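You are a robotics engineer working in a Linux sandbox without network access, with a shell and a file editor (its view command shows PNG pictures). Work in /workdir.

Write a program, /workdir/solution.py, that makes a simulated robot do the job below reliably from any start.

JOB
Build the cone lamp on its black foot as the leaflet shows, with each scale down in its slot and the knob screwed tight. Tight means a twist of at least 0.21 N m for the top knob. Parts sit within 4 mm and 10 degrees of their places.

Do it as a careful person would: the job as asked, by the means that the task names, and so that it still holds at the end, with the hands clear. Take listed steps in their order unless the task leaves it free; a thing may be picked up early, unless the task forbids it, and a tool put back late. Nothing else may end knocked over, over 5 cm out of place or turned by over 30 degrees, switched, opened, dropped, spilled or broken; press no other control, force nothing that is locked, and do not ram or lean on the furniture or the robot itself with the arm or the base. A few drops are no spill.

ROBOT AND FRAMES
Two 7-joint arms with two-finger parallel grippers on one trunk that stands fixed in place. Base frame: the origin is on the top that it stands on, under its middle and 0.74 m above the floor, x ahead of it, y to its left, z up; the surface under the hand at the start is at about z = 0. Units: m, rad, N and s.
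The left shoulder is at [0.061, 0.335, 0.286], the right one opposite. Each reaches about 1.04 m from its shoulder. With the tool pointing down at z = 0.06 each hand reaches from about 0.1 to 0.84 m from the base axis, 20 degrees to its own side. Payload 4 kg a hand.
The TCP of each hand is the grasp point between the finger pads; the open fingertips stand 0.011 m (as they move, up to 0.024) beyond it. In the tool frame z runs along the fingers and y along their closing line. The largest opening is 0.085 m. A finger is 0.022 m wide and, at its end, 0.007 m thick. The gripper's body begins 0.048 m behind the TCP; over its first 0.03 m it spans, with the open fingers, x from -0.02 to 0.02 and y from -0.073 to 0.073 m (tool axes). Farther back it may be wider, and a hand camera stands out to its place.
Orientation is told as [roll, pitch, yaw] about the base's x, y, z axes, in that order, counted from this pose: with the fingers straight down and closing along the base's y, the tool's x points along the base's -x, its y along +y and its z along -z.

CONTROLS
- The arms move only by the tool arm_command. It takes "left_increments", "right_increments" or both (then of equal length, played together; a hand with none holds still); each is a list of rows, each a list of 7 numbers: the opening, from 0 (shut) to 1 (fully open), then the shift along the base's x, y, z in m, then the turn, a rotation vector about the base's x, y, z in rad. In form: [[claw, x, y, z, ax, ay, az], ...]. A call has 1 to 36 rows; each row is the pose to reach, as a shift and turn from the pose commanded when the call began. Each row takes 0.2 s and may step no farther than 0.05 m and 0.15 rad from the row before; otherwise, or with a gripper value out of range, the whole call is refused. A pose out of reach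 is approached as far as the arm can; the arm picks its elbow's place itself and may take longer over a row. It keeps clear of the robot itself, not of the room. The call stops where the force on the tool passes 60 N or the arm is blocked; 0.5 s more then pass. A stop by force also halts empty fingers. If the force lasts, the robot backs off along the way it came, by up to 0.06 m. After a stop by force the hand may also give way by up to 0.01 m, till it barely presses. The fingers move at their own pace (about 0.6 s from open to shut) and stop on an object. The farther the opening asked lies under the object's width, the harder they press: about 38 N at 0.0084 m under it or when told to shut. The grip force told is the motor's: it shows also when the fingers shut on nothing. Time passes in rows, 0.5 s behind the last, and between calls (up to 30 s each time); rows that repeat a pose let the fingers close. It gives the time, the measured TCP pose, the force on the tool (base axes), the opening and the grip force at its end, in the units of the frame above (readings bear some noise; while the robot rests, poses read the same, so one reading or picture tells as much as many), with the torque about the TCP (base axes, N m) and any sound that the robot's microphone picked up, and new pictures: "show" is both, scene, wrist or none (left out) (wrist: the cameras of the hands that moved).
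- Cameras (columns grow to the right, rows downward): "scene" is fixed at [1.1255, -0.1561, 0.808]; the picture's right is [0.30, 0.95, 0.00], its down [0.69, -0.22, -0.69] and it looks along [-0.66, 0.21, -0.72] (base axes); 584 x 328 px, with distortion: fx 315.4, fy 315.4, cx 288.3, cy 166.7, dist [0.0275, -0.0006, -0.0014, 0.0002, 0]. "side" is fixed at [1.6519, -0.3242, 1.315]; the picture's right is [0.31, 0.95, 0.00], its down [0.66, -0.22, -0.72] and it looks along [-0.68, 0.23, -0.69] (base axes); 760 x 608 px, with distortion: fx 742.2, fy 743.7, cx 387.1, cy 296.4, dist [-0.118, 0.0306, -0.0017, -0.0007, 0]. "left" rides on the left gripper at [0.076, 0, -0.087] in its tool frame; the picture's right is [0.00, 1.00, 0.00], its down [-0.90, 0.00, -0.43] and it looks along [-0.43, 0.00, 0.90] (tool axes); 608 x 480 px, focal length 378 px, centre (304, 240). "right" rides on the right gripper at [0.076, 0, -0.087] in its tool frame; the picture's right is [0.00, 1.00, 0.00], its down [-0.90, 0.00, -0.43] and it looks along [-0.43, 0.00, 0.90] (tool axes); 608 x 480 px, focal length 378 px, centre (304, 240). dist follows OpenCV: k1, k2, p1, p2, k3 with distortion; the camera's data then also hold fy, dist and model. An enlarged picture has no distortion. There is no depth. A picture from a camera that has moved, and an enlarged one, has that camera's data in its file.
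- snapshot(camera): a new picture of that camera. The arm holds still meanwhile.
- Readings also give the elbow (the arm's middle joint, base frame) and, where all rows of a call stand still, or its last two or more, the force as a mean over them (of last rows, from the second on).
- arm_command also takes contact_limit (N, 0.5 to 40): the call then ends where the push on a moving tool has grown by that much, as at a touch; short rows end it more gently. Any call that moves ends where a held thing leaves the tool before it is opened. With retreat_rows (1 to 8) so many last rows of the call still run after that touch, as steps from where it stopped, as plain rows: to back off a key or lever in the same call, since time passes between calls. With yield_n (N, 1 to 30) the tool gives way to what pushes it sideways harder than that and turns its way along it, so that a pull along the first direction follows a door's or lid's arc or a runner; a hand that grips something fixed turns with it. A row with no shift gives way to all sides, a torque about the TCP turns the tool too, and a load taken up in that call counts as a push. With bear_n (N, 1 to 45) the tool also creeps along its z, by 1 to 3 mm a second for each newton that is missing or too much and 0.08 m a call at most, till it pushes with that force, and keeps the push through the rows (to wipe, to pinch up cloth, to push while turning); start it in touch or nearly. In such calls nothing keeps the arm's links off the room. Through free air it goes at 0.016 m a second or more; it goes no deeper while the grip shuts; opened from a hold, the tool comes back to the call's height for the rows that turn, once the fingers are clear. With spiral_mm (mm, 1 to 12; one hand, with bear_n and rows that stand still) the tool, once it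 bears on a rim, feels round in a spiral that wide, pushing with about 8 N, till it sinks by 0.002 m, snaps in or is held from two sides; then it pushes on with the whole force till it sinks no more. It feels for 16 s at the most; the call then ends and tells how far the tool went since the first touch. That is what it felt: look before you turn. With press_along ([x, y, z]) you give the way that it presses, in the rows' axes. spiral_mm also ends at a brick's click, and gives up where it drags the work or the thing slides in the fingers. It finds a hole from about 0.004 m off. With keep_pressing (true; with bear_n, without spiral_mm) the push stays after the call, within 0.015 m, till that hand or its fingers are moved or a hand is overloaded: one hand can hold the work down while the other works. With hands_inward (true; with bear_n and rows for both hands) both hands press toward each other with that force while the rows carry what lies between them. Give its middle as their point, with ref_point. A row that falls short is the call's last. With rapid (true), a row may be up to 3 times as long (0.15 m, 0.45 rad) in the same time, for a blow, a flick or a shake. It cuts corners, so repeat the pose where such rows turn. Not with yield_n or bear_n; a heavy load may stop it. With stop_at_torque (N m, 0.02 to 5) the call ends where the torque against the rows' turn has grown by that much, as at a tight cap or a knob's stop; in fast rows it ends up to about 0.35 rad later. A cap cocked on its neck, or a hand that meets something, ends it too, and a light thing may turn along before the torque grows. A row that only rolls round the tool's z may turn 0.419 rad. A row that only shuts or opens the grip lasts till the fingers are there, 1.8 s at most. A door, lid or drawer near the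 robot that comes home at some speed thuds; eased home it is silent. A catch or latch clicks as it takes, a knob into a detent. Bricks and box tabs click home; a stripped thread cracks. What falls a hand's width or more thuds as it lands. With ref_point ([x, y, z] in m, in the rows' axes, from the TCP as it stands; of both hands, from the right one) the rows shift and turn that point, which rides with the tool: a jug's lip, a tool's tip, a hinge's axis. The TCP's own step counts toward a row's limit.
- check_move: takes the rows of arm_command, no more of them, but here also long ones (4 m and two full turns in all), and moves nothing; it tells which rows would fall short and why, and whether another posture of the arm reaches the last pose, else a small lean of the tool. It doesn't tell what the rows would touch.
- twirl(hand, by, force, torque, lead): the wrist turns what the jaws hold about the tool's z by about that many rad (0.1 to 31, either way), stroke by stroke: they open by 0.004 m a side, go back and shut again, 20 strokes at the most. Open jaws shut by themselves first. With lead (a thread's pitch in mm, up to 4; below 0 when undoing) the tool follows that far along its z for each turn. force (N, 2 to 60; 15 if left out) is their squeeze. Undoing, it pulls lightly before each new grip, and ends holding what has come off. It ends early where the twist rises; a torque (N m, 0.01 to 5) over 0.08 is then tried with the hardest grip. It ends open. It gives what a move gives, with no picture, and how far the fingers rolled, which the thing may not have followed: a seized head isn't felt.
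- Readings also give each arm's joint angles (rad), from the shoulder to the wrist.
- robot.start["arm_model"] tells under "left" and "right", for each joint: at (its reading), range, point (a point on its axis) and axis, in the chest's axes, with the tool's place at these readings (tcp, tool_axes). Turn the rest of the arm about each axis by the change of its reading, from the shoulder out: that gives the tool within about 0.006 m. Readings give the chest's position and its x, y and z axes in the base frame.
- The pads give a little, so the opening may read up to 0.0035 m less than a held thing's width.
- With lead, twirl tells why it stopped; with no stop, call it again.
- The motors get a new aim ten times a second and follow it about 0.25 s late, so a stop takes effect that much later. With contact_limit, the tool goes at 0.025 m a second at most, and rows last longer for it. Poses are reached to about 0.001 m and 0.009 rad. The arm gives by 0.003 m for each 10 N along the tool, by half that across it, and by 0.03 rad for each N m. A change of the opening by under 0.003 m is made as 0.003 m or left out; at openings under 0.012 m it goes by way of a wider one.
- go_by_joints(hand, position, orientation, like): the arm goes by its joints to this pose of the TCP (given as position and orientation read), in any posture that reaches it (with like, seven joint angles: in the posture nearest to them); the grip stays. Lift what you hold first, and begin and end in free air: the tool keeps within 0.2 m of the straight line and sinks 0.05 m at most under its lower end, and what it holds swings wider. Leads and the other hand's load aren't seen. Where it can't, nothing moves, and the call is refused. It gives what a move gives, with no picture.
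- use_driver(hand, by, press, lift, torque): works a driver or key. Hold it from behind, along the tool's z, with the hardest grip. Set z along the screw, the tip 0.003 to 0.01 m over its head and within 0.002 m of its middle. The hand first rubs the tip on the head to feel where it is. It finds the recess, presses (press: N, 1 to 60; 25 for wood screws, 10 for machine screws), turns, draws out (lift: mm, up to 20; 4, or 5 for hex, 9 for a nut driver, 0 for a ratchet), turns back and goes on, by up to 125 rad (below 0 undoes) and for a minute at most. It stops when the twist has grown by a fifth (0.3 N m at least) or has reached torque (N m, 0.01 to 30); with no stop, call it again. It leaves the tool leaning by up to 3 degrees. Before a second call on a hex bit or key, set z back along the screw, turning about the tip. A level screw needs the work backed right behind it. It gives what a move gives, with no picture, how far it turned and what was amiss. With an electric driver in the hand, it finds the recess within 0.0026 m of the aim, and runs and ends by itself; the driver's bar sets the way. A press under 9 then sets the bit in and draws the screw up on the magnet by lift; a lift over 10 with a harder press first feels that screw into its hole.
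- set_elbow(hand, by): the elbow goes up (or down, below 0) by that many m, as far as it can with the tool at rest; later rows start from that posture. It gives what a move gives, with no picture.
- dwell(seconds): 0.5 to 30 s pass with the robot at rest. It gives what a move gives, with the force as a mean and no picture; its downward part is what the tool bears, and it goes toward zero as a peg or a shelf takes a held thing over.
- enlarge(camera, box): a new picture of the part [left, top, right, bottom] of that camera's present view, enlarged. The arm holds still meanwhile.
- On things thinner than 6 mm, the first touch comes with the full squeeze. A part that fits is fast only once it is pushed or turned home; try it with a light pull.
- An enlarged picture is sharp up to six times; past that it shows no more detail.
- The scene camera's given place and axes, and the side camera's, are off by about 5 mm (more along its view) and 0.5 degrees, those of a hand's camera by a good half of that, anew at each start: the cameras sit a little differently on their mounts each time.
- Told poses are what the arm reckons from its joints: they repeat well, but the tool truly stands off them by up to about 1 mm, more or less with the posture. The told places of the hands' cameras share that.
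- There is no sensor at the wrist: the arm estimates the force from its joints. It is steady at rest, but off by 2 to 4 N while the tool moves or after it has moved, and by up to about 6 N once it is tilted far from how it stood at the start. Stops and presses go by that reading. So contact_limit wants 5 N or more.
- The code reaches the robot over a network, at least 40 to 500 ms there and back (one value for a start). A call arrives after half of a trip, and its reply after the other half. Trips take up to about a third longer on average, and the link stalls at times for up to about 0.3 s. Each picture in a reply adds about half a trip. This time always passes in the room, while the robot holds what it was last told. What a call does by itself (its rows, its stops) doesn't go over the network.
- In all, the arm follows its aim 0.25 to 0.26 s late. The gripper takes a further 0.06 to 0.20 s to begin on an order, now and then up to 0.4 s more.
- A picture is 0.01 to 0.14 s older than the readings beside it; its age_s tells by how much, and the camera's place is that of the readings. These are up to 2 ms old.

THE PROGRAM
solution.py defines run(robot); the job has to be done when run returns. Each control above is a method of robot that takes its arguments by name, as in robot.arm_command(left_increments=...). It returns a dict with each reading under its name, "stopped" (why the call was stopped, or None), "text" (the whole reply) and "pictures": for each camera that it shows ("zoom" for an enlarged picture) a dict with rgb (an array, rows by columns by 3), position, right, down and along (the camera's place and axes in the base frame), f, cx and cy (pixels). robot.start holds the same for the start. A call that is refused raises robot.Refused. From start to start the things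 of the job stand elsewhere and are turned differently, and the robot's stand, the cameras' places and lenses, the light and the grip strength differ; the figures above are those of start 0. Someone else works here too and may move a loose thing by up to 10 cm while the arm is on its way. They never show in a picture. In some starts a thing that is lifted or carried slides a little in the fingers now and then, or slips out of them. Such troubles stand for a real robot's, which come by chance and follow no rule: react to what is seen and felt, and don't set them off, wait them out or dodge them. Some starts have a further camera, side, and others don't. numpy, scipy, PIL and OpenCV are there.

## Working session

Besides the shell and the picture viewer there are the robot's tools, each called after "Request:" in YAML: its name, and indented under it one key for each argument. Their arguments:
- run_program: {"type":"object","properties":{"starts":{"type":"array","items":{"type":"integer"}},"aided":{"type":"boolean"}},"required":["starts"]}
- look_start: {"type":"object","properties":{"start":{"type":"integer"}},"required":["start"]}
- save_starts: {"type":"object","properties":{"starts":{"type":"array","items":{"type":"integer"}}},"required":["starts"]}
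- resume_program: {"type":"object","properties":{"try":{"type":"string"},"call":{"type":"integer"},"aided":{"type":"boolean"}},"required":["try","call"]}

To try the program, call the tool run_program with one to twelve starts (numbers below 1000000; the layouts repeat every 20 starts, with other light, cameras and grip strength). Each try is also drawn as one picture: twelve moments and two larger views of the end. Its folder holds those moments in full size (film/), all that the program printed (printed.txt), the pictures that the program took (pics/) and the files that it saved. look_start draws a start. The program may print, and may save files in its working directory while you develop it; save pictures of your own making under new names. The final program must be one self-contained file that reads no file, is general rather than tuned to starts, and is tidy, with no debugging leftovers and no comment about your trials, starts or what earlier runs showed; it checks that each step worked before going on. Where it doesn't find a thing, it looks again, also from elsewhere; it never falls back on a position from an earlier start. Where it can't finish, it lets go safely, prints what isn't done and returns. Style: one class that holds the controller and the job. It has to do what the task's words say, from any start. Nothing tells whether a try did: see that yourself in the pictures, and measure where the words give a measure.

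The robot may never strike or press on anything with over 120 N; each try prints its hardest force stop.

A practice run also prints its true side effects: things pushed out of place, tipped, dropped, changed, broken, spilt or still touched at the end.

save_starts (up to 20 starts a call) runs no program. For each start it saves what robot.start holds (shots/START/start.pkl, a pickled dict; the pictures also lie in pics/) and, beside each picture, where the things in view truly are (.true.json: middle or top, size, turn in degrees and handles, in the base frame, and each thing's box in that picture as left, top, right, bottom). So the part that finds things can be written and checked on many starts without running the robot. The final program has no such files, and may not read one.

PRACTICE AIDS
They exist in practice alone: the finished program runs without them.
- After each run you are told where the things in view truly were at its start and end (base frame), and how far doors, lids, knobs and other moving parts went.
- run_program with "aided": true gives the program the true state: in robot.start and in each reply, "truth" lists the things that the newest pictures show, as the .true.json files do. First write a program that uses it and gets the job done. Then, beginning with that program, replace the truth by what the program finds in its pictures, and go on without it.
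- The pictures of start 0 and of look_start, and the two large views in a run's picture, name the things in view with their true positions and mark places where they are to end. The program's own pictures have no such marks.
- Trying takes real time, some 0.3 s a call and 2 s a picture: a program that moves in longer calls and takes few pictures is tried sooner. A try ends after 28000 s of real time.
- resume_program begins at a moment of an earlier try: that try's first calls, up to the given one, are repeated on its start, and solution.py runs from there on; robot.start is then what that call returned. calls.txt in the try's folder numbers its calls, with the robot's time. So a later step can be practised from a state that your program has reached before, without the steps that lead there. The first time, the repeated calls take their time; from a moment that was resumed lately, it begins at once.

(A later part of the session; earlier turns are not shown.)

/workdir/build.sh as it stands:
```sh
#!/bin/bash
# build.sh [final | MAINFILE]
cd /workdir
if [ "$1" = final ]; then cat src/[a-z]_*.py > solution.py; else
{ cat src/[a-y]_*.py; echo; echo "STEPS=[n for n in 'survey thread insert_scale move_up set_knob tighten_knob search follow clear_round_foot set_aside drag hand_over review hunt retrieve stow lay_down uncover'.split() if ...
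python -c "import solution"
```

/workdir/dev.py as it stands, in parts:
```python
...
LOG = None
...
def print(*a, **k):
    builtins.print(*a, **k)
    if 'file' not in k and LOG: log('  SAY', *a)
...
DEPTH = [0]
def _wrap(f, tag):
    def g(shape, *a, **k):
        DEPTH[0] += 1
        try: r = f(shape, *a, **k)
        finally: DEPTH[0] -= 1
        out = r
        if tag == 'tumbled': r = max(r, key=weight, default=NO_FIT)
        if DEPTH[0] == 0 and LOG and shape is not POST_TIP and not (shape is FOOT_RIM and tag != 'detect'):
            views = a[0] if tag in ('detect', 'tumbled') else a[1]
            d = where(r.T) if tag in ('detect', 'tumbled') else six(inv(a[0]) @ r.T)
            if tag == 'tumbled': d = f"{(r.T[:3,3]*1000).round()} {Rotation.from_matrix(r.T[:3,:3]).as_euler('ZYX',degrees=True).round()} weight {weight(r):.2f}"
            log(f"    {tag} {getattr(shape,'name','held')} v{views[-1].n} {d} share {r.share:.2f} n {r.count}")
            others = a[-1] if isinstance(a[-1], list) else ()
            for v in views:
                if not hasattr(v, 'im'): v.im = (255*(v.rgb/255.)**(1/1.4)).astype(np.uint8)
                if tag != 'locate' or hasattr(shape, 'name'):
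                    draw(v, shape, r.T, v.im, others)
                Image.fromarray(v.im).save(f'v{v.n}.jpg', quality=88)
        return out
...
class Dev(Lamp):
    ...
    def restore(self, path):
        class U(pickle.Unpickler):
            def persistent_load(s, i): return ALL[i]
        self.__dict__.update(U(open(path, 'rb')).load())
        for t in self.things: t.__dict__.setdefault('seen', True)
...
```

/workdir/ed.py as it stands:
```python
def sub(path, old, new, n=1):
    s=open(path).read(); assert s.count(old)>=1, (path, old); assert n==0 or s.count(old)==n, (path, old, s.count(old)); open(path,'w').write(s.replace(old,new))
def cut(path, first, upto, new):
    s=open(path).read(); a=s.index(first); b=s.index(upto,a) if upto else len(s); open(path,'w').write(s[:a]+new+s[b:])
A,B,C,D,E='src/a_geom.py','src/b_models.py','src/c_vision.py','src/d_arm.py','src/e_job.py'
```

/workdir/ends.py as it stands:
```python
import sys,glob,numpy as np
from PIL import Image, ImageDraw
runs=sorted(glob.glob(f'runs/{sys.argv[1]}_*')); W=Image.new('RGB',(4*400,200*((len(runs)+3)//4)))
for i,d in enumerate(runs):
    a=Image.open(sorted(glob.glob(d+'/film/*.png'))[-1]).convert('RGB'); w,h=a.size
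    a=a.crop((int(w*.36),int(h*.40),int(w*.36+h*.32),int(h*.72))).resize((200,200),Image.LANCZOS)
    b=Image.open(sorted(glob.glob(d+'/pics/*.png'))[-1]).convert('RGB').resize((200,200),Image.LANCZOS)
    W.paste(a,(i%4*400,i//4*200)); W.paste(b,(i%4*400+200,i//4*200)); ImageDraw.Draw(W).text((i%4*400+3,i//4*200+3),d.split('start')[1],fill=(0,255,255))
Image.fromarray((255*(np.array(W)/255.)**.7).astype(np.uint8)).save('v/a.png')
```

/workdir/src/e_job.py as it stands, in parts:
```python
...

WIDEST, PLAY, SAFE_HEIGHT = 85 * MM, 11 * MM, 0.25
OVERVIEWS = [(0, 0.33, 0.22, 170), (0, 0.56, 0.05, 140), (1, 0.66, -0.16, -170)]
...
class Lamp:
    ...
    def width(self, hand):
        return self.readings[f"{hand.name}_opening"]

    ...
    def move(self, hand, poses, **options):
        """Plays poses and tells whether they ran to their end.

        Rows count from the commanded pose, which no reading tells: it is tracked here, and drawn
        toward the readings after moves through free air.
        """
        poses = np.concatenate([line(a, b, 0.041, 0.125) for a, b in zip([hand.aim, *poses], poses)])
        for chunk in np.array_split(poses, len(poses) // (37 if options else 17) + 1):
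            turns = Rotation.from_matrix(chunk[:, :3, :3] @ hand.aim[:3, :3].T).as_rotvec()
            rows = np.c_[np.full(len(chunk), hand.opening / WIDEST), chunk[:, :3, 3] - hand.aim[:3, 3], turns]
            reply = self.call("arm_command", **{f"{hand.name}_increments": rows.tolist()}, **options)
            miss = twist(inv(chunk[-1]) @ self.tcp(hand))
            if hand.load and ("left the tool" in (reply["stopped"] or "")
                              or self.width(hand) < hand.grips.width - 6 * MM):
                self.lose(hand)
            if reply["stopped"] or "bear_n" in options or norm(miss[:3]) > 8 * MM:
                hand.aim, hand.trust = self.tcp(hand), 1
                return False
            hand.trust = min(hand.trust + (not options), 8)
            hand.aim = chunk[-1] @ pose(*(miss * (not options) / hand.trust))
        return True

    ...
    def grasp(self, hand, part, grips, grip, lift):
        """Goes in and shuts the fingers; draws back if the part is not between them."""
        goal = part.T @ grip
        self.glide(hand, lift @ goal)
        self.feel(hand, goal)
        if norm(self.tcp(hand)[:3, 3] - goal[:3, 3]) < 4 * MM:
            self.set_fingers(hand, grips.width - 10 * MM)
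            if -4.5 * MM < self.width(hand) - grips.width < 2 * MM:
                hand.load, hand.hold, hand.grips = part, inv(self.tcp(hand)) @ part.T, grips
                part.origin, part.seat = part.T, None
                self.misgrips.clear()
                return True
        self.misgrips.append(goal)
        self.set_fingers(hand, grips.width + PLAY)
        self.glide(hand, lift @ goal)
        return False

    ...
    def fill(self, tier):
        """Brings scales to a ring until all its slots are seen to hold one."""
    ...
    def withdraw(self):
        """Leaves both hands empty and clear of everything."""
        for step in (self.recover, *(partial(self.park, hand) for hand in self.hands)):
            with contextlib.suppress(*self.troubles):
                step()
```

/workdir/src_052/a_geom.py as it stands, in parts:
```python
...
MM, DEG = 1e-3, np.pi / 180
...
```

```bash
cd /workdir && grep -h "grip True w [0-4]\.[0-9] " runs/0[345]*/log.txt | awk '{print $4}' | tr '\n' ' '; cat > e56.py <<'E'
from ed import *
sub(E,"or self.width(hand) < hand.grips.width - 6 * MM):","or self.width(hand) < max(hand.grips.width - 6 * MM, SHUT)):")
sub(E,"if -4.5 * MM < self.width(hand) - grips.width < 2 * MM:","if max(grips.width - 4.5 * MM, SHUT) < self.width(hand) < grips.width + 2 * MM:")
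sub(E,"WIDEST, PLAY, SAFE_HEIGHT = 85 * MM, 11 * MM, 0.25","WIDEST, SHUT, PLAY, SAFE_HEIGHT = 85 * MM, 0.5 * MM, 11 * MM, 0.25")
sub('dev.py',"if DEPTH[0] == 0 and LOG and shape","if DEPTH[0] == 0 and LOG and len(a[0] if tag in ('detect', 'tumbled') else a[1]) and shape")
E
python e56.py; ls runs/054_start216/state* | sort -V | tail -2; grep -n "tumbled" runs/054_start216/log.txt | tail -2; cat x12.py | tail -12
```

```text
3.2 0.0 2.5 runs/054_start216/state458.pkl
runs/054_start216/state468.pkl
128:    tumbled large scale v41 [ 640. -314.  106.] [-48.  33.  -0.] weight 0.44 share 0.57 n 481
289:    tumbled large scale v71 [ 874. -242.    6.] [ 18. -70.   0.] weight 0.62 share 0.80 n 487
        if d.armed: d.armed=False; d.doom=part; d.rows=int(rng.integers(3,30)); d.hover(plan.hand,d.foot,places[plan.index],rise); d.rows=0; d.glide(plan.hand,plan.hand.aim)
        home=pose(*d.kit[:2,3])@pose(rz=heading(d.kit))@pose(rng.uniform(-.08,.14),.13,MAT_TOP)@pose(rz=np.arange(12)*30*DEG)
        d.set_down(plan.hand,home if d.ease(plan.hand,home).min()<3 and d.crowd(part).query(home[0,:2,3])[0]>.036 else d.free_places(part))
    for k in range(count):
        log('ROUND',part.shape.name,k); d.armed=True; d.attempt(again); log('RECOVERED')
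def MAIN(d):
    quiet(); d.restore('/workdir/runs/047_start132/state550.pkl')
    rng=np.random.default_rng(1); inject(d,rng)
    try:
        rounds(d,rng,d.rings[2],.19,4); d.attempt(d.thread,d.rings[2])
    except RuntimeError as e: log('GIVEUP',e); builtins.print('giveup',e)
    d.withdraw()
```

```bash
cd /workdir && cat > x15.py <<'E'
def MAIN(d):
    d.restore('/workdir/runs/054_start216/state468.pkl')
    try: d.fill(0); print('filled')
    except RuntimeError as e: print('giveup',e)
    d.withdraw()
E
./build.sh x15.py
```

```text
(no output)
```

Request:
resume_program:
  try: "054_start216"
  call: 468

```text
start 216: the program ran to its end; ended at 1368 s after 230 calls; force stops 0; side effects: none; picture: runs/055_start216/film.png
truly, at the start (base frame, m): light sleeve middle [0.559, -0.015, 0.052], turned 114.0 degrees; large lamp ring middle [0.716, 0.002, 0.028], turned -39.0 degrees; large veneer scale middle [0.743, -0.135, 0.069], turned 135.0 degrees; large veneer scale middle [0.673, -0.206, 0.069], turned 135.0 degrees; large veneer scale middle [0.602, -0.277, 0.069], turned 135.0 degrees; large veneer scale middle [0.791, -0.183, 0.069], turned -45.0 degrees; large veneer scale middle [0.72, -0.253, 0.069], turned -45.0 degrees; large veneer scale middle [0.65, -0.324, 0.069], turned -45.0 degrees; medium lamp ring middle [0.553, -0.187, 0.027], turned 170.0 degrees; medium veneer scale middle [0.28, 0.328, 0.078], turned 135.0 degrees; medium veneer scale middle [0.209, 0.258, 0.078], turned 135.0 degrees; medium veneer scale middle [0.138, 0.187, 0.078], turned 135.0 degrees; medium veneer scale middle [0.335, 0.273, 0.078], turned -45.0 degrees; medium veneer scale middle [0.265, 0.202, 0.078], turned -45.0 degrees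; medium veneer scale middle [0.194, 0.131, 0.078], turned -45.0 degrees; small lamp ring middle [0.516, 0.177, 0.014], turned -68.0 degrees
truly, at the end (base frame, m): light sleeve middle [0.439, -0.028, 0.072], turned -2.0 degrees; large lamp ring middle [0.439, -0.028, 0.134], turned -105.0 degrees; large veneer scale middle [0.378, -0.045, 0.092], turned -164.0 degrees; large veneer scale middle [0.501, -0.011, 0.092], turned 16.0 degrees; large veneer scale middle [0.455, 0.034, 0.092], turned 75.0 degrees; large veneer scale middle [0.394, 0.017, 0.092], turned 134.0 degrees; large veneer scale middle [0.423, -0.09, 0.092], turned -105.0 degrees; large veneer scale middle [0.485, -0.073, 0.092], turned -45.0 degrees; medium lamp ring middle [0.554, -0.187, 0.027], turned 170.0 degrees; medium veneer scale middle [0.28, 0.328, 0.078], turned 135.0 degrees; medium veneer scale middle [0.209, 0.257, 0.078], turned 135.0 degrees; medium veneer scale middle [0.139, 0.186, 0.078], turned 135.0 degrees; medium veneer scale middle [0.336, 0.273, 0.078], turned -45.0 degrees; medium veneer scale middle [0.265, 0.202, 0.078], turned -45.0 degrees; medium veneer scale middle [0.194, 0.131, 0.078], turned -45.0 degrees; small lamp ring middle [0.517, 0.177, 0.014], turned -68.0 degrees
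filled
```

```bash
cd /workdir && ./build.sh final && cp solution.py final_056.py && awk 'length>120' solution.py | wc -l; grep -nE "open\(|pickle|DEV|truth|log\(" solution.py | grep -v "np.log"; grep -c "^class " solution.py
```

```text
0
231:# width and the hue of a spot on it that stands out from above. Redness is log(red / green).
1
```

Request:
run_program:
  starts: [220,222,223,225,226,229,230,233,234,236,237,238]

```text
start 220: the program ran to its end; ended at 1315 s after 731 calls; force stops 0; side effects: none; picture: runs/056_start220/film.png
truly, at the start (base frame, m): light sleeve middle [0.453, 0.088, 0.052], turned -139.0 degrees; large lamp ring middle [0.622, -0.077, 0.029], turned 141.0 degrees; large veneer scale middle [0.743, -0.135, 0.069], turned 135.0 degrees; large veneer scale middle [0.673, -0.206, 0.069], turned 135.0 degrees; large veneer scale middle [0.602, -0.277, 0.069], turned 135.0 degrees; large veneer scale middle [0.791, -0.183, 0.069], turned -45.0 degrees; large veneer scale middle [0.72, -0.253, 0.069], turned -45.0 degrees; large veneer scale middle [0.65, -0.324, 0.069], turned -45.0 degrees; medium lamp ring middle [0.482, -0.194, 0.027], turned -125.0 degrees; medium veneer scale middle [0.28, 0.328, 0.078], turned 135.0 degrees; medium veneer scale middle [0.209, 0.258, 0.078], turned 135.0 degrees; medium veneer scale middle [0.138, 0.187, 0.078], turned 135.0 degrees; medium veneer scale middle [0.335, 0.273, 0.078], turned -45.0 degrees; medium veneer scale middle [0.265, 0.202, 0.078], turned -45.0 degrees; medium veneer scale middle [0.194, 0.131, 0.078], turned -45.0 degrees; small lamp ring middle [0.545, 0.146, 0.014], turned -18.0 degrees
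truly, at the end (base frame, m): light sleeve middle [0.438, -0.029, 0.071], turned -134.0 degrees; large lamp ring middle [0.439, -0.028, 0.134], turned 134.0 degrees; large veneer scale middle [0.377, -0.045, 0.092], turned -165.0 degrees; large veneer scale middle [0.456, 0.033, 0.092], turned 74.0 degrees; large veneer scale middle [0.5, -0.012, 0.092], turned 16.0 degrees; large veneer scale middle [0.394, 0.017, 0.092], turned 135.0 degrees; large veneer scale middle [0.422, -0.09, 0.092], turned -106.0 degrees; large veneer scale middle [0.483, -0.074, 0.092], turned -45.0 degrees; medium lamp ring middle [0.438, -0.029, 0.171], turned -167.0 degrees; medium veneer scale middle [0.495, -0.046, 0.141], turned -17.0 degrees; medium veneer scale middle [0.482, 0.011, 0.141], turned 42.0 degrees; medium veneer scale middle [0.452, -0.086, 0.141], turned -77.0 degrees; medium veneer scale middle [0.382, -0.012, 0.141], turned 164.0 degrees; medium veneer scale middle [0.395, -0.07, 0.141], turned -136.0 degrees; medium veneer scale middle [0.425, 0.029, 0.141], turned 103.0 degrees; small lamp ring middle [0.439, -0.029, 0.194], turned 14.0 degrees
Trying again: the knob slipped out of the fingers.
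The lamp is built and the knob is tight.

start 222: the program ran to its end; ended at 1208 s after 670 calls; force stops 0; side effects: none; picture: runs/056_start222/film.png
truly, at the start (base frame, m): light sleeve middle [0.541, 0.059, 0.052], turned 26.0 degrees; large lamp ring middle [0.651, -0.064, 0.029], turned 135.0 degrees; large veneer scale middle [0.743, -0.135, 0.069], turned 135.0 degrees; large veneer scale middle [0.673, -0.206, 0.069], turned 135.0 degrees; large veneer scale middle [0.602, -0.277, 0.069], turned 135.0 degrees; large veneer scale middle [0.791, -0.183, 0.069], turned -45.0 degrees; large veneer scale middle [0.72, -0.253, 0.069], turned -45.0 degrees; large veneer scale middle [0.65, -0.324, 0.069], turned -45.0 degrees; medium lamp ring middle [0.52, -0.18, 0.027], turned 50.0 degrees; medium veneer scale middle [0.28, 0.328, 0.078], turned 135.0 degrees; medium veneer scale middle [0.209, 0.258, 0.078], turned 135.0 degrees; medium veneer scale middle [0.138, 0.187, 0.078], turned 135.0 degrees; medium veneer scale middle [0.335, 0.273, 0.078], turned -45.0 degrees; medium veneer scale middle [0.265, 0.202, 0.078], turned -45.0 degrees; medium veneer scale middle [0.194, 0.131, 0.078], turned -45.0 degrees; small lamp ring middle [0.537, 0.158, 0.014], turned 51.0 degrees
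truly, at the end (base frame, m): light sleeve middle [0.438, -0.028, 0.071], turned 19.0 degrees; large lamp ring middle [0.438, -0.028, 0.134], turned -164.0 degrees; large veneer scale middle [0.377, -0.046, 0.092], turned -164.0 degrees; large veneer scale middle [0.484, -0.072, 0.092], turned -44.0 degrees; large veneer scale middle [0.454, 0.033, 0.092], turned 75.0 degrees; large veneer scale middle [0.393, 0.016, 0.092], turned 136.0 degrees; large veneer scale middle [0.424, -0.09, 0.092], turned -102.0 degrees; large veneer scale middle [0.5, -0.011, 0.092], turned 16.0 degrees; medium lamp ring middle [0.439, -0.028, 0.171], turned 13.0 degrees; medium veneer scale middle [0.496, -0.045, 0.141], turned -15.0 degrees; medium veneer scale middle [0.452, -0.086, 0.141], turned -78.0 degrees; medium veneer scale middle [0.395, -0.069, 0.141], turned -137.0 degrees; medium veneer scale middle [0.382, -0.012, 0.141], turned 164.0 degrees; medium veneer scale middle [0.425, 0.029, 0.141], turned 103.0 degrees; medium veneer scale middle [0.481, 0.012, 0.141], turned 44.0 degrees; small lamp ring middle [0.439, -0.028, 0.194], turned 135.0 degrees
The lamp is built and the knob is tight.

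start 223: the program ran to its end; ended at 1233 s after 655 calls; force stops 0; side effects: none; picture: runs/056_start223/film.png
truly, at the start (base frame, m): light sleeve middle [0.536, 0.074, 0.052], turned -169.0 degrees; large lamp ring middle [0.651, -0.064, 0.029], turned 135.0 degrees; large veneer scale middle [0.743, -0.135, 0.069], turned 135.0 degrees; large veneer scale middle [0.673, -0.206, 0.069], turned 135.0 degrees; large veneer scale middle [0.602, -0.277, 0.069], turned 135.0 degrees; large veneer scale middle [0.791, -0.183, 0.069], turned -45.0 degrees; large veneer scale middle [0.72, -0.254, 0.069], turned -45.0 degrees; large veneer scale middle [0.65, -0.324, 0.069], turned -45.0 degrees; medium lamp ring middle [0.509, -0.182, 0.027], turned 145.0 degrees; medium veneer scale middle [0.28, 0.328, 0.078], turned 135.0 degrees; medium veneer scale middle [0.209, 0.258, 0.078], turned 135.0 degrees; medium veneer scale middle [0.138, 0.187, 0.078], turned 135.0 degrees; medium veneer scale middle [0.335, 0.273, 0.078], turned -45.0 degrees; medium veneer scale middle [0.265, 0.202, 0.078], turned -45.0 degrees; medium veneer scale middle [0.194, 0.131, 0.078], turned -45.0 degrees; small lamp ring middle [0.621, 0.106, 0.011], turned -155.0 degrees
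truly, at the end (base frame, m): light sleeve middle [0.439, -0.029, 0.071], turned -171.0 degrees; large lamp ring middle [0.439, -0.029, 0.134], turned -167.0 degrees; large veneer scale middle [0.377, -0.043, 0.092], turned -167.0 degrees; large veneer scale middle [0.501, -0.015, 0.092], turned 12.0 degrees; large veneer scale middle [0.482, -0.076, 0.092], turned -47.0 degrees; large veneer scale middle [0.395, 0.018, 0.092], turned 133.0 degrees; large veneer scale middle [0.458, 0.032, 0.092], turned 73.0 degrees; large veneer scale middle [0.42, -0.089, 0.092], turned -108.0 degrees; medium lamp ring middle [0.439, -0.029, 0.171], turned 76.0 degrees; medium veneer scale middle [0.381, -0.014, 0.141], turned 166.0 degrees; medium veneer scale middle [0.454, -0.086, 0.141], turned -74.0 degrees; medium veneer scale middle [0.48, 0.013, 0.141], turned 46.0 degrees; medium veneer scale middle [0.496, -0.044, 0.141], turned -14.0 degrees; medium veneer scale middle [0.423, 0.028, 0.141], turned 106.0 degrees; medium veneer scale middle [0.397, -0.071, 0.141], turned -136.0 degrees; small lamp ring middle [0.439, -0.029, 0.194], turned -105.0 degrees
The lamp is built and the knob is tight.

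start 225: the program ran to its end; ended at 1261 s after 649 calls; force stops 0; side effects: none; picture: runs/056_start225/film.png
truly, at the start (base frame, m): light sleeve middle [0.704, 0.086, 0.017], turned -47.0 degrees; large lamp ring middle [0.618, -0.028, 0.029], turned 42.0 degrees; large veneer scale middle [0.743, -0.135, 0.069], turned 135.0 degrees; large veneer scale middle [0.673, -0.206, 0.069], turned 135.0 degrees; large veneer scale middle [0.602, -0.277, 0.069], turned 135.0 degrees; large veneer scale middle [0.791, -0.183, 0.069], turned -45.0 degrees; large veneer scale middle [0.72, -0.254, 0.069], turned -45.0 degrees; large veneer scale middle [0.65, -0.324, 0.069], turned -45.0 degrees; medium lamp ring middle [0.522, -0.204, 0.027], turned 171.0 degrees; medium veneer scale middle [0.28, 0.328, 0.078], turned 135.0 degrees; medium veneer scale middle [0.209, 0.258, 0.078], turned 135.0 degrees; medium veneer scale middle [0.138, 0.187, 0.078], turned 135.0 degrees; medium veneer scale middle [0.335, 0.273, 0.078], turned -45.0 degrees; medium veneer scale middle [0.265, 0.202, 0.078], turned -45.0 degrees; medium veneer scale middle [0.194, 0.131, 0.078], turned -45.0 degrees; small lamp ring middle [0.489, 0.079, 0.014], turned -110.0 degrees
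truly, at the end (base frame, m): light sleeve middle [0.439, -0.029, 0.071], turned 156.0 degrees; large lamp ring middle [0.439, -0.029, 0.134], turned 73.0 degrees; large veneer scale middle [0.377, -0.043, 0.092], turned -169.0 degrees; large veneer scale middle [0.457, 0.032, 0.092], turned 73.0 degrees; large veneer scale middle [0.483, -0.075, 0.092], turned -46.0 degrees; large veneer scale middle [0.395, 0.017, 0.092], turned 133.0 degrees; large veneer scale middle [0.421, -0.09, 0.092], turned -107.0 degrees; large veneer scale middle [0.5, -0.014, 0.092], turned 13.0 degrees; medium lamp ring middle [0.439, -0.029, 0.171], turned 134.0 degrees; medium veneer scale middle [0.382, -0.013, 0.141], turned 164.0 degrees; medium veneer scale middle [0.453, -0.086, 0.141], turned -76.0 degrees; medium veneer scale middle [0.481, 0.012, 0.141], turned 45.0 degrees; medium veneer scale middle [0.496, -0.045, 0.141], turned -16.0 degrees; medium veneer scale middle [0.424, 0.028, 0.141], turned 104.0 degrees; medium veneer scale middle [0.396, -0.07, 0.141], turned -136.0 degrees; small lamp ring middle [0.439, -0.029, 0.194], turned -107.0 degrees
The lamp is built and the knob is tight.

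start 226: the program ran to its end; ended at 1478 s after 670 calls; force stops 0; side effects: none; picture: runs/056_start226/film.png
truly, at the start (base frame, m): light sleeve middle [0.725, 0.06, 0.016], turned 138.0 degrees; large lamp ring middle [0.651, -0.064, 0.029], turned 135.0 degrees; large veneer scale middle [0.743, -0.135, 0.069], turned 135.0 degrees; large veneer scale middle [0.673, -0.206, 0.069], turned 135.0 degrees; large veneer scale middle [0.602, -0.277, 0.069], turned 135.0 degrees; large veneer scale middle [0.791, -0.183, 0.069], turned -45.0 degrees; large veneer scale middle [0.72, -0.253, 0.069], turned -45.0 degrees; large veneer scale middle [0.65, -0.324, 0.069], turned -45.0 degrees; medium lamp ring middle [0.493, -0.172, 0.027], turned 93.0 degrees; medium veneer scale middle [0.28, 0.328, 0.078], turned 135.0 degrees; medium veneer scale middle [0.209, 0.258, 0.078], turned 135.0 degrees; medium veneer scale middle [0.138, 0.187, 0.078], turned 135.0 degrees; medium veneer scale middle [0.335, 0.273, 0.078], turned -45.0 degrees; medium veneer scale middle [0.265, 0.202, 0.078], turned -45.0 degrees; medium veneer scale middle [0.194, 0.131, 0.078], turned -45.0 degrees; small lamp ring middle [0.561, 0.024, 0.014], turned 68.0 degrees
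truly, at the end (base frame, m): light sleeve middle [0.439, -0.029, 0.071], turned 51.0 degrees; large lamp ring middle [0.439, -0.028, 0.134], turned -164.0 degrees; large veneer scale middle [0.378, -0.046, 0.092], turned -164.0 degrees; large veneer scale middle [0.5, -0.011, 0.092], turned 15.0 degrees; large veneer scale middle [0.424, -0.09, 0.092], turned -102.0 degrees; large veneer scale middle [0.394, 0.016, 0.092], turned 136.0 degrees; large veneer scale middle [0.485, -0.072, 0.092], turned -43.0 degrees; large veneer scale middle [0.454, 0.033, 0.092], turned 77.0 degrees; medium lamp ring middle [0.439, -0.028, 0.171], turned 73.0 degrees; medium veneer scale middle [0.452, -0.086, 0.141], turned -77.0 degrees; medium veneer scale middle [0.482, 0.012, 0.141], turned 43.0 degrees; medium veneer scale middle [0.496, -0.045, 0.141], turned -17.0 degrees; medium veneer scale middle [0.382, -0.012, 0.141], turned 164.0 degrees; medium veneer scale middle [0.396, -0.069, 0.141], turned -137.0 degrees; medium veneer scale middle [0.425, 0.029, 0.141], turned 104.0 degrees; small lamp ring middle [0.439, -0.028, 0.194], turned 12.0 degrees
The lamp is built and the knob is tight.

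start 229: the program ran to its end; ended at 1369 s after 680 calls; force stops 0; side effects: none; picture: runs/056_start229/film.png
truly, at the start (base frame, m): light sleeve middle [0.468, 0.113, 0.052], turned 123.0 degrees; large lamp ring middle [0.653, -0.095, 0.029], turned -133.0 degrees; large veneer scale middle [0.743, -0.135, 0.069], turned 135.0 degrees; large veneer scale middle [0.673, -0.206, 0.069], turned 135.0 degrees; large veneer scale middle [0.602, -0.277, 0.069], turned 135.0 degrees; large veneer scale middle [0.791, -0.183, 0.069], turned -45.0 degrees; large veneer scale middle [0.72, -0.253, 0.069], turned -45.0 degrees; large veneer scale middle [0.65, -0.324, 0.069], turned -45.0 degrees; medium lamp ring middle [0.499, -0.18, 0.027], turned -86.0 degrees; medium veneer scale middle [0.28, 0.328, 0.078], turned 135.0 degrees; medium veneer scale middle [0.209, 0.258, 0.078], turned 135.0 degrees; medium veneer scale middle [0.138, 0.187, 0.078], turned 135.0 degrees; medium veneer scale middle [0.335, 0.273, 0.078], turned -45.0 degrees; medium veneer scale middle [0.265, 0.202, 0.078], turned -45.0 degrees; medium veneer scale middle [0.194, 0.131, 0.078], turned -45.0 degrees; small lamp ring middle [0.548, 0.069, 0.014], turned 135.0 degrees
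truly, at the end (base frame, m): light sleeve middle [0.439, -0.028, 0.071], turned 139.0 degrees; large lamp ring middle [0.439, -0.028, 0.134], turned -166.0 degrees; large veneer scale middle [0.377, -0.043, 0.092], turned -167.0 degrees; large veneer scale middle [0.457, 0.033, 0.092], turned 73.0 degrees; large veneer scale middle [0.483, -0.074, 0.092], turned -46.0 degrees; large veneer scale middle [0.395, 0.018, 0.092], turned 134.0 degrees; large veneer scale middle [0.5, -0.013, 0.092], turned 14.0 degrees; large veneer scale middle [0.421, -0.089, 0.092], turned -107.0 degrees; medium lamp ring middle [0.438, -0.028, 0.171], turned -106.0 degrees; medium veneer scale middle [0.382, -0.012, 0.141], turned 164.0 degrees; medium veneer scale middle [0.495, -0.044, 0.141], turned -16.0 degrees; medium veneer scale middle [0.482, 0.013, 0.141], turned 43.0 degrees; medium veneer scale middle [0.453, -0.085, 0.141], turned -76.0 degrees; medium veneer scale middle [0.424, 0.029, 0.141], turned 106.0 degrees; medium veneer scale middle [0.396, -0.07, 0.141], turned -134.0 degrees; small lamp ring middle [0.439, -0.028, 0.194], turned 14.0 degrees
The lamp is built and the knob is tight.

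start 230: the program ran to its end; ended at 1524 s after 729 calls; force stops 0; side effects: none; picture: runs/056_start230/film.png
truly, at the start (base frame, m): light sleeve middle [0.543, 0.033, 0.052], turned 27.0 degrees; large lamp ring middle [0.651, -0.064, 0.029], turned 135.0 degrees; large veneer scale middle [0.743, -0.135, 0.069], turned 135.0 degrees; large veneer scale middle [0.673, -0.206, 0.069], turned 135.0 degrees; large veneer scale middle [0.602, -0.277, 0.069], turned 135.0 degrees; large veneer scale middle [0.791, -0.183, 0.069], turned -45.0 degrees; large veneer scale middle [0.72, -0.253, 0.069], turned -45.0 degrees; large veneer scale middle [0.65, -0.324, 0.069], turned -45.0 degrees; medium lamp ring middle [0.511, -0.172, 0.027], turned 36.0 degrees; medium veneer scale middle [0.28, 0.328, 0.078], turned 135.0 degrees; medium veneer scale middle [0.209, 0.258, 0.078], turned 135.0 degrees; medium veneer scale middle [0.138, 0.187, 0.078], turned 135.0 degrees; medium veneer scale middle [0.335, 0.273, 0.078], turned -45.0 degrees; medium veneer scale middle [0.265, 0.202, 0.078], turned -45.0 degrees; medium veneer scale middle [0.194, 0.131, 0.078], turned -45.0 degrees; small lamp ring middle [0.602, 0.124, 0.011], turned 139.0 degrees
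truly, at the end (base frame, m): light sleeve middle [0.439, -0.029, 0.071], turned 13.0 degrees; large lamp ring middle [0.439, -0.028, 0.134], turned -166.0 degrees; large veneer scale middle [0.377, -0.044, 0.092], turned -165.0 degrees; large veneer scale middle [0.484, -0.074, 0.092], turned -45.0 degrees; large veneer scale middle [0.456, 0.033, 0.092], turned 74.0 degrees; large veneer scale middle [0.395, 0.017, 0.092], turned 135.0 degrees; large veneer scale middle [0.422, -0.089, 0.092], turned -105.0 degrees; large veneer scale middle [0.501, -0.012, 0.092], turned 14.0 degrees; medium lamp ring middle [0.439, -0.028, 0.171], turned 13.0 degrees; medium veneer scale middle [0.383, -0.011, 0.141], turned 162.0 degrees; medium veneer scale middle [0.396, -0.069, 0.141], turned -137.0 degrees; medium veneer scale middle [0.453, -0.086, 0.141], turned -76.0 degrees; medium veneer scale middle [0.496, -0.045, 0.141], turned -16.0 degrees; medium veneer scale middle [0.426, 0.029, 0.141], turned 103.0 degrees; medium veneer scale middle [0.482, 0.013, 0.141], turned 45.0 degrees; small lamp ring middle [0.439, -0.028, 0.194], turned 135.0 degrees
Trying again: the medium scale slipped out of the fingers.
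The lamp is built and the knob is tight.

start 233: the program ran to its end; ended at 1434 s after 749 calls; force stops 0; side effects: none; picture: runs/056_start233/film.png
truly, at the start (base frame, m): light sleeve middle [0.635, 0.069, 0.052], turned -137.0 degrees; large lamp ring middle [0.651, -0.064, 0.029], turned 135.0 degrees; large veneer scale middle [0.743, -0.135, 0.069], turned 135.0 degrees; large veneer scale middle [0.673, -0.206, 0.069], turned 135.0 degrees; large veneer scale middle [0.602, -0.277, 0.069], turned 135.0 degrees; large veneer scale middle [0.791, -0.183, 0.069], turned -45.0 degrees; large veneer scale middle [0.72, -0.253, 0.069], turned -45.0 degrees; large veneer scale middle [0.65, -0.324, 0.069], turned -45.0 degrees; medium lamp ring middle [0.541, -0.173, 0.027], turned 135.0 degrees; medium veneer scale middle [0.28, 0.328, 0.078], turned 135.0 degrees; medium veneer scale middle [0.209, 0.258, 0.078], turned 135.0 degrees; medium veneer scale middle [0.138, 0.187, 0.078], turned 135.0 degrees; medium veneer scale middle [0.335, 0.273, 0.078], turned -45.0 degrees; medium veneer scale middle [0.265, 0.202, 0.078], turned -45.0 degrees; medium veneer scale middle [0.194, 0.131, 0.078], turned -45.0 degrees; small lamp ring middle [0.409, 0.124, 0.014], turned 113.0 degrees
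truly, at the end (base frame, m): light sleeve middle [0.439, -0.028, 0.071], turned -164.0 degrees; large lamp ring middle [0.439, -0.028, 0.134], turned -165.0 degrees; large veneer scale middle [0.377, -0.045, 0.092], turned -164.0 degrees; large veneer scale middle [0.5, -0.012, 0.092], turned 15.0 degrees; large veneer scale middle [0.483, -0.074, 0.092], turned -46.0 degrees; large veneer scale middle [0.394, 0.017, 0.092], turned 136.0 degrees; large veneer scale middle [0.456, 0.033, 0.092], turned 75.0 degrees; large veneer scale middle [0.422, -0.09, 0.092], turned -105.0 degrees; medium lamp ring middle [0.439, -0.028, 0.171], turned 74.0 degrees; medium veneer scale middle [0.453, -0.086, 0.141], turned -76.0 degrees; medium veneer scale middle [0.496, -0.044, 0.141], turned -16.0 degrees; medium veneer scale middle [0.396, -0.069, 0.141], turned -136.0 degrees; medium veneer scale middle [0.382, -0.012, 0.141], turned 164.0 degrees; medium veneer scale middle [0.425, 0.029, 0.141], turned 104.0 degrees; medium veneer scale middle [0.481, 0.013, 0.141], turned 44.0 degrees; small lamp ring middle [0.439, -0.028, 0.194], turned 14.0 degrees
The lamp is built and the knob is tight.

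start 234: the program ran to its end; ended at 1349 s after 675 calls; force stops 0; side effects: none; picture: runs/056_start234/film.png
truly, at the start (base frame, m): light sleeve middle [0.523, 0.031, 0.052], turned -94.0 degrees; large lamp ring middle [0.651, -0.064, 0.029], turned 135.0 degrees; large veneer scale middle [0.743, -0.135, 0.069], turned 135.0 degrees; large veneer scale middle [0.673, -0.206, 0.069], turned 135.0 degrees; large veneer scale middle [0.602, -0.277, 0.069], turned 135.0 degrees; large veneer scale middle [0.791, -0.183, 0.069], turned -45.0 degrees; large veneer scale middle [0.72, -0.253, 0.069], turned -45.0 degrees; large veneer scale middle [0.65, -0.324, 0.069], turned -45.0 degrees; medium lamp ring middle [0.53, -0.117, 0.027], turned -44.0 degrees; medium veneer scale middle [0.28, 0.328, 0.078], turned 135.0 degrees; medium veneer scale middle [0.209, 0.258, 0.078], turned 135.0 degrees; medium veneer scale middle [0.138, 0.187, 0.078], turned 135.0 degrees; medium veneer scale middle [0.335, 0.273, 0.078], turned -45.0 degrees; medium veneer scale middle [0.265, 0.202, 0.078], turned -45.0 degrees; medium veneer scale middle [0.194, 0.131, 0.078], turned -45.0 degrees; small lamp ring middle [0.614, 0.111, 0.011], turned -55.0 degrees
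truly, at the end (base frame, m): light sleeve middle [0.438, -0.029, 0.071], turned -95.0 degrees; large lamp ring middle [0.439, -0.028, 0.134], turned -167.0 degrees; large veneer scale middle [0.377, -0.043, 0.092], turned -166.0 degrees; large veneer scale middle [0.482, -0.074, 0.092], turned -47.0 degrees; large veneer scale middle [0.42, -0.089, 0.092], turned -107.0 degrees; large veneer scale middle [0.395, 0.018, 0.092], turned 134.0 degrees; large veneer scale middle [0.5, -0.014, 0.092], turned 13.0 degrees; large veneer scale middle [0.457, 0.033, 0.092], turned 74.0 degrees; medium lamp ring middle [0.439, -0.028, 0.171], turned -103.0 degrees; medium veneer scale middle [0.381, -0.015, 0.141], turned 167.0 degrees; medium veneer scale middle [0.456, -0.085, 0.141], turned -74.0 degrees; medium veneer scale middle [0.479, 0.015, 0.141], turned 47.0 degrees; medium veneer scale middle [0.496, -0.042, 0.141], turned -13.0 degrees; medium veneer scale middle [0.421, 0.028, 0.141], turned 107.0 degrees; medium veneer scale middle [0.398, -0.071, 0.141], turned -134.0 degrees; small lamp ring middle [0.439, -0.028, 0.194], turned 14.0 degrees
The lamp is built and the knob is tight.

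start 236: the program ran to its end; ended at 2077 s after 1010 calls; force stops 0; side effects: none; picture: runs/056_start236/film.png
truly, at the start (base frame, m): light sleeve middle [0.559, -0.015, 0.052], turned 114.0 degrees; large lamp ring middle [0.716, 0.002, 0.028], turned -39.0 degrees; large veneer scale middle [0.743, -0.135, 0.069], turned 135.0 degrees; large veneer scale middle [0.673, -0.206, 0.069], turned 135.0 degrees; large veneer scale middle [0.602, -0.277, 0.069], turned 135.0 degrees; large veneer scale middle [0.791, -0.183, 0.069], turned -45.0 degrees; large veneer scale middle [0.72, -0.253, 0.069], turned -45.0 degrees; large veneer scale middle [0.65, -0.324, 0.069], turned -45.0 degrees; medium lamp ring middle [0.553, -0.187, 0.027], turned 170.0 degrees; medium veneer scale middle [0.28, 0.328, 0.078], turned 135.0 degrees; medium veneer scale middle [0.209, 0.258, 0.078], turned 135.0 degrees; medium veneer scale middle [0.138, 0.187, 0.078], turned 135.0 degrees; medium veneer scale middle [0.335, 0.273, 0.078], turned -45.0 degrees; medium veneer scale middle [0.265, 0.202, 0.078], turned -45.0 degrees; medium veneer scale middle [0.194, 0.131, 0.078], turned -45.0 degrees; small lamp ring middle [0.516, 0.177, 0.014], turned -68.0 degrees
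truly, at the end (base frame, m): light sleeve middle [0.438, -0.028, 0.072], turned 106.0 degrees; large lamp ring middle [0.438, -0.028, 0.134], turned -104.0 degrees; large veneer scale middle [0.377, -0.046, 0.092], turned -163.0 degrees; large veneer scale middle [0.454, 0.034, 0.092], turned 76.0 degrees; large veneer scale middle [0.5, -0.01, 0.092], turned 16.0 degrees; large veneer scale middle [0.392, 0.016, 0.092], turned 137.0 degrees; large veneer scale middle [0.423, -0.09, 0.092], turned -104.0 degrees; large veneer scale middle [0.484, -0.073, 0.092], turned -46.0 degrees; medium lamp ring middle [0.439, -0.028, 0.172], turned 136.0 degrees; medium veneer scale middle [0.455, -0.085, 0.141], turned -74.0 degrees; medium veneer scale middle [0.725, -0.257, 0.078], turned -44.0 degrees; medium veneer scale middle [0.336, 0.273, 0.078], turned -45.0 degrees; medium veneer scale middle [0.381, -0.014, 0.141], turned 166.0 degrees; medium veneer scale middle [0.2, 0.159, 0.031], turned -74.0 degrees; medium veneer scale middle [0.28, 0.328, 0.078], turned 135.0 degrees; small lamp ring middle [0.516, 0.177, 0.014], turned -68.0 degrees
Trying again: the medium scale slipped out of the fingers.
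Trying again: there is no way to take the fallen medium scale.
Trying again: there is no way to take the fallen medium scale.
Trying again: there is no way to take the fallen medium scale.
Trying again: there is no way to take the fallen medium scale.
Trying again: there is no way to take the fallen medium scale.
Trying again: there is no way to take the fallen medium scale.
Trying again: there is no way to take the fallen medium scale.
Stopping: there is no way to take the fallen medium scale. Not done: the medium scales, the small ring, the small scales, the knob, tightening the knob.

start 237: the program ran to its end; ended at 1352 s after 734 calls; force stops 0; side effects: none; picture: runs/056_start237/film.png
truly, at the start (base frame, m): light sleeve middle [0.54, 0.013, 0.052], turned 175.0 degrees; large lamp ring middle [0.651, -0.064, 0.029], turned 135.0 degrees; large veneer scale middle [0.743, -0.135, 0.069], turned 135.0 degrees; large veneer scale middle [0.673, -0.206, 0.069], turned 135.0 degrees; large veneer scale middle [0.602, -0.277, 0.069], turned 135.0 degrees; large veneer scale middle [0.791, -0.183, 0.069], turned -45.0 degrees; large veneer scale middle [0.72, -0.253, 0.069], turned -45.0 degrees; large veneer scale middle [0.65, -0.324, 0.069], turned -45.0 degrees; medium lamp ring middle [0.572, -0.165, 0.027], turned -56.0 degrees; medium veneer scale middle [0.28, 0.328, 0.078], turned 135.0 degrees; medium veneer scale middle [0.209, 0.258, 0.078], turned 135.0 degrees; medium veneer scale middle [0.138, 0.187, 0.078], turned 135.0 degrees; medium veneer scale middle [0.335, 0.273, 0.078], turned -45.0 degrees; medium veneer scale middle [0.265, 0.202, 0.078], turned -45.0 degrees; medium veneer scale middle [0.194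, 0.131, 0.078], turned -45.0 degrees; small lamp ring middle [0.329, 0.053, 0.014], turned 64.0 degrees
truly, at the end (base frame, m): light sleeve middle [0.439, -0.029, 0.071], turned 166.0 degrees; large lamp ring middle [0.438, -0.028, 0.134], turned -164.0 degrees; large veneer scale middle [0.377, -0.046, 0.092], turned -164.0 degrees; large veneer scale middle [0.5, -0.011, 0.092], turned 16.0 degrees; large veneer scale middle [0.454, 0.033, 0.092], turned 76.0 degrees; large veneer scale middle [0.392, 0.015, 0.092], turned 137.0 degrees; large veneer scale middle [0.423, -0.091, 0.092], turned -104.0 degrees; large veneer scale middle [0.484, -0.073, 0.092], turned -45.0 degrees; medium lamp ring middle [0.438, -0.029, 0.171], turned -104.0 degrees; medium veneer scale middle [0.496, -0.043, 0.141], turned -14.0 degrees; medium veneer scale middle [0.455, -0.085, 0.141], turned -74.0 degrees; medium veneer scale middle [0.479, 0.014, 0.141], turned 46.0 degrees; medium veneer scale middle [0.381, -0.015, 0.141], turned 166.0 degrees; medium veneer scale middle [0.422, 0.028, 0.141], turned 106.0 degrees; medium veneer scale middle [0.397, -0.071, 0.141], turned -135.0 degrees; small lamp ring middle [0.438, -0.029, 0.194], turned 134.0 degrees
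The lamp is built and the knob is tight.

start 238: the program ran to its end; ended at 1227 s after 650 calls; force stops 0; side effects: none; picture: runs/056_start238/film.png
truly, at the start (base frame, m): light sleeve middle [0.683, 0.103, 0.017], turned -52.0 degrees; large lamp ring middle [0.668, -0.078, 0.029], turned -42.0 degrees; large veneer scale middle [0.743, -0.135, 0.069], turned 135.0 degrees; large veneer scale middle [0.673, -0.206, 0.069], turned 135.0 degrees; large veneer scale middle [0.602, -0.277, 0.069], turned 135.0 degrees; large veneer scale middle [0.791, -0.183, 0.069], turned -45.0 degrees; large veneer scale middle [0.72, -0.253, 0.069], turned -45.0 degrees; large veneer scale middle [0.65, -0.324, 0.069], turned -45.0 degrees; medium lamp ring middle [0.559, -0.172, 0.027], turned 157.0 degrees; medium veneer scale middle [0.28, 0.328, 0.078], turned 135.0 degrees; medium veneer scale middle [0.209, 0.258, 0.078], turned 135.0 degrees; medium veneer scale middle [0.138, 0.187, 0.078], turned 135.0 degrees; medium veneer scale middle [0.335, 0.273, 0.078], turned -45.0 degrees; medium veneer scale middle [0.265, 0.202, 0.078], turned -45.0 degrees; medium veneer scale middle [0.194, 0.131, 0.078], turned -45.0 degrees; small lamp ring middle [0.469, 0.105, 0.014], turned -71.0 degrees
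truly, at the end (base frame, m): light sleeve middle [0.439, -0.029, 0.071], turned 17.0 degrees; large lamp ring middle [0.439, -0.028, 0.134], turned 14.0 degrees; large veneer scale middle [0.377, -0.044, 0.092], turned -166.0 degrees; large veneer scale middle [0.483, -0.074, 0.092], turned -47.0 degrees; large veneer scale middle [0.456, 0.033, 0.092], turned 74.0 degrees; large veneer scale middle [0.394, 0.017, 0.092], turned 135.0 degrees; large veneer scale middle [0.421, -0.09, 0.092], turned -106.0 degrees; large veneer scale middle [0.501, -0.013, 0.092], turned 14.0 degrees; medium lamp ring middle [0.439, -0.028, 0.171], turned 135.0 degrees; medium veneer scale middle [0.496, -0.044, 0.141], turned -14.0 degrees; medium veneer scale middle [0.481, 0.013, 0.141], turned 45.0 degrees; medium veneer scale middle [0.454, -0.086, 0.141], turned -75.0 degrees; medium veneer scale middle [0.382, -0.013, 0.141], turned 164.0 degrees; medium veneer scale middle [0.424, 0.029, 0.141], turned 105.0 degrees; medium veneer scale middle [0.397, -0.071, 0.141], turned -134.0 degrees; small lamp ring middle [0.439, -0.028, 0.194], turned 13.0 degrees
The lamp is built and the knob is tight.
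```

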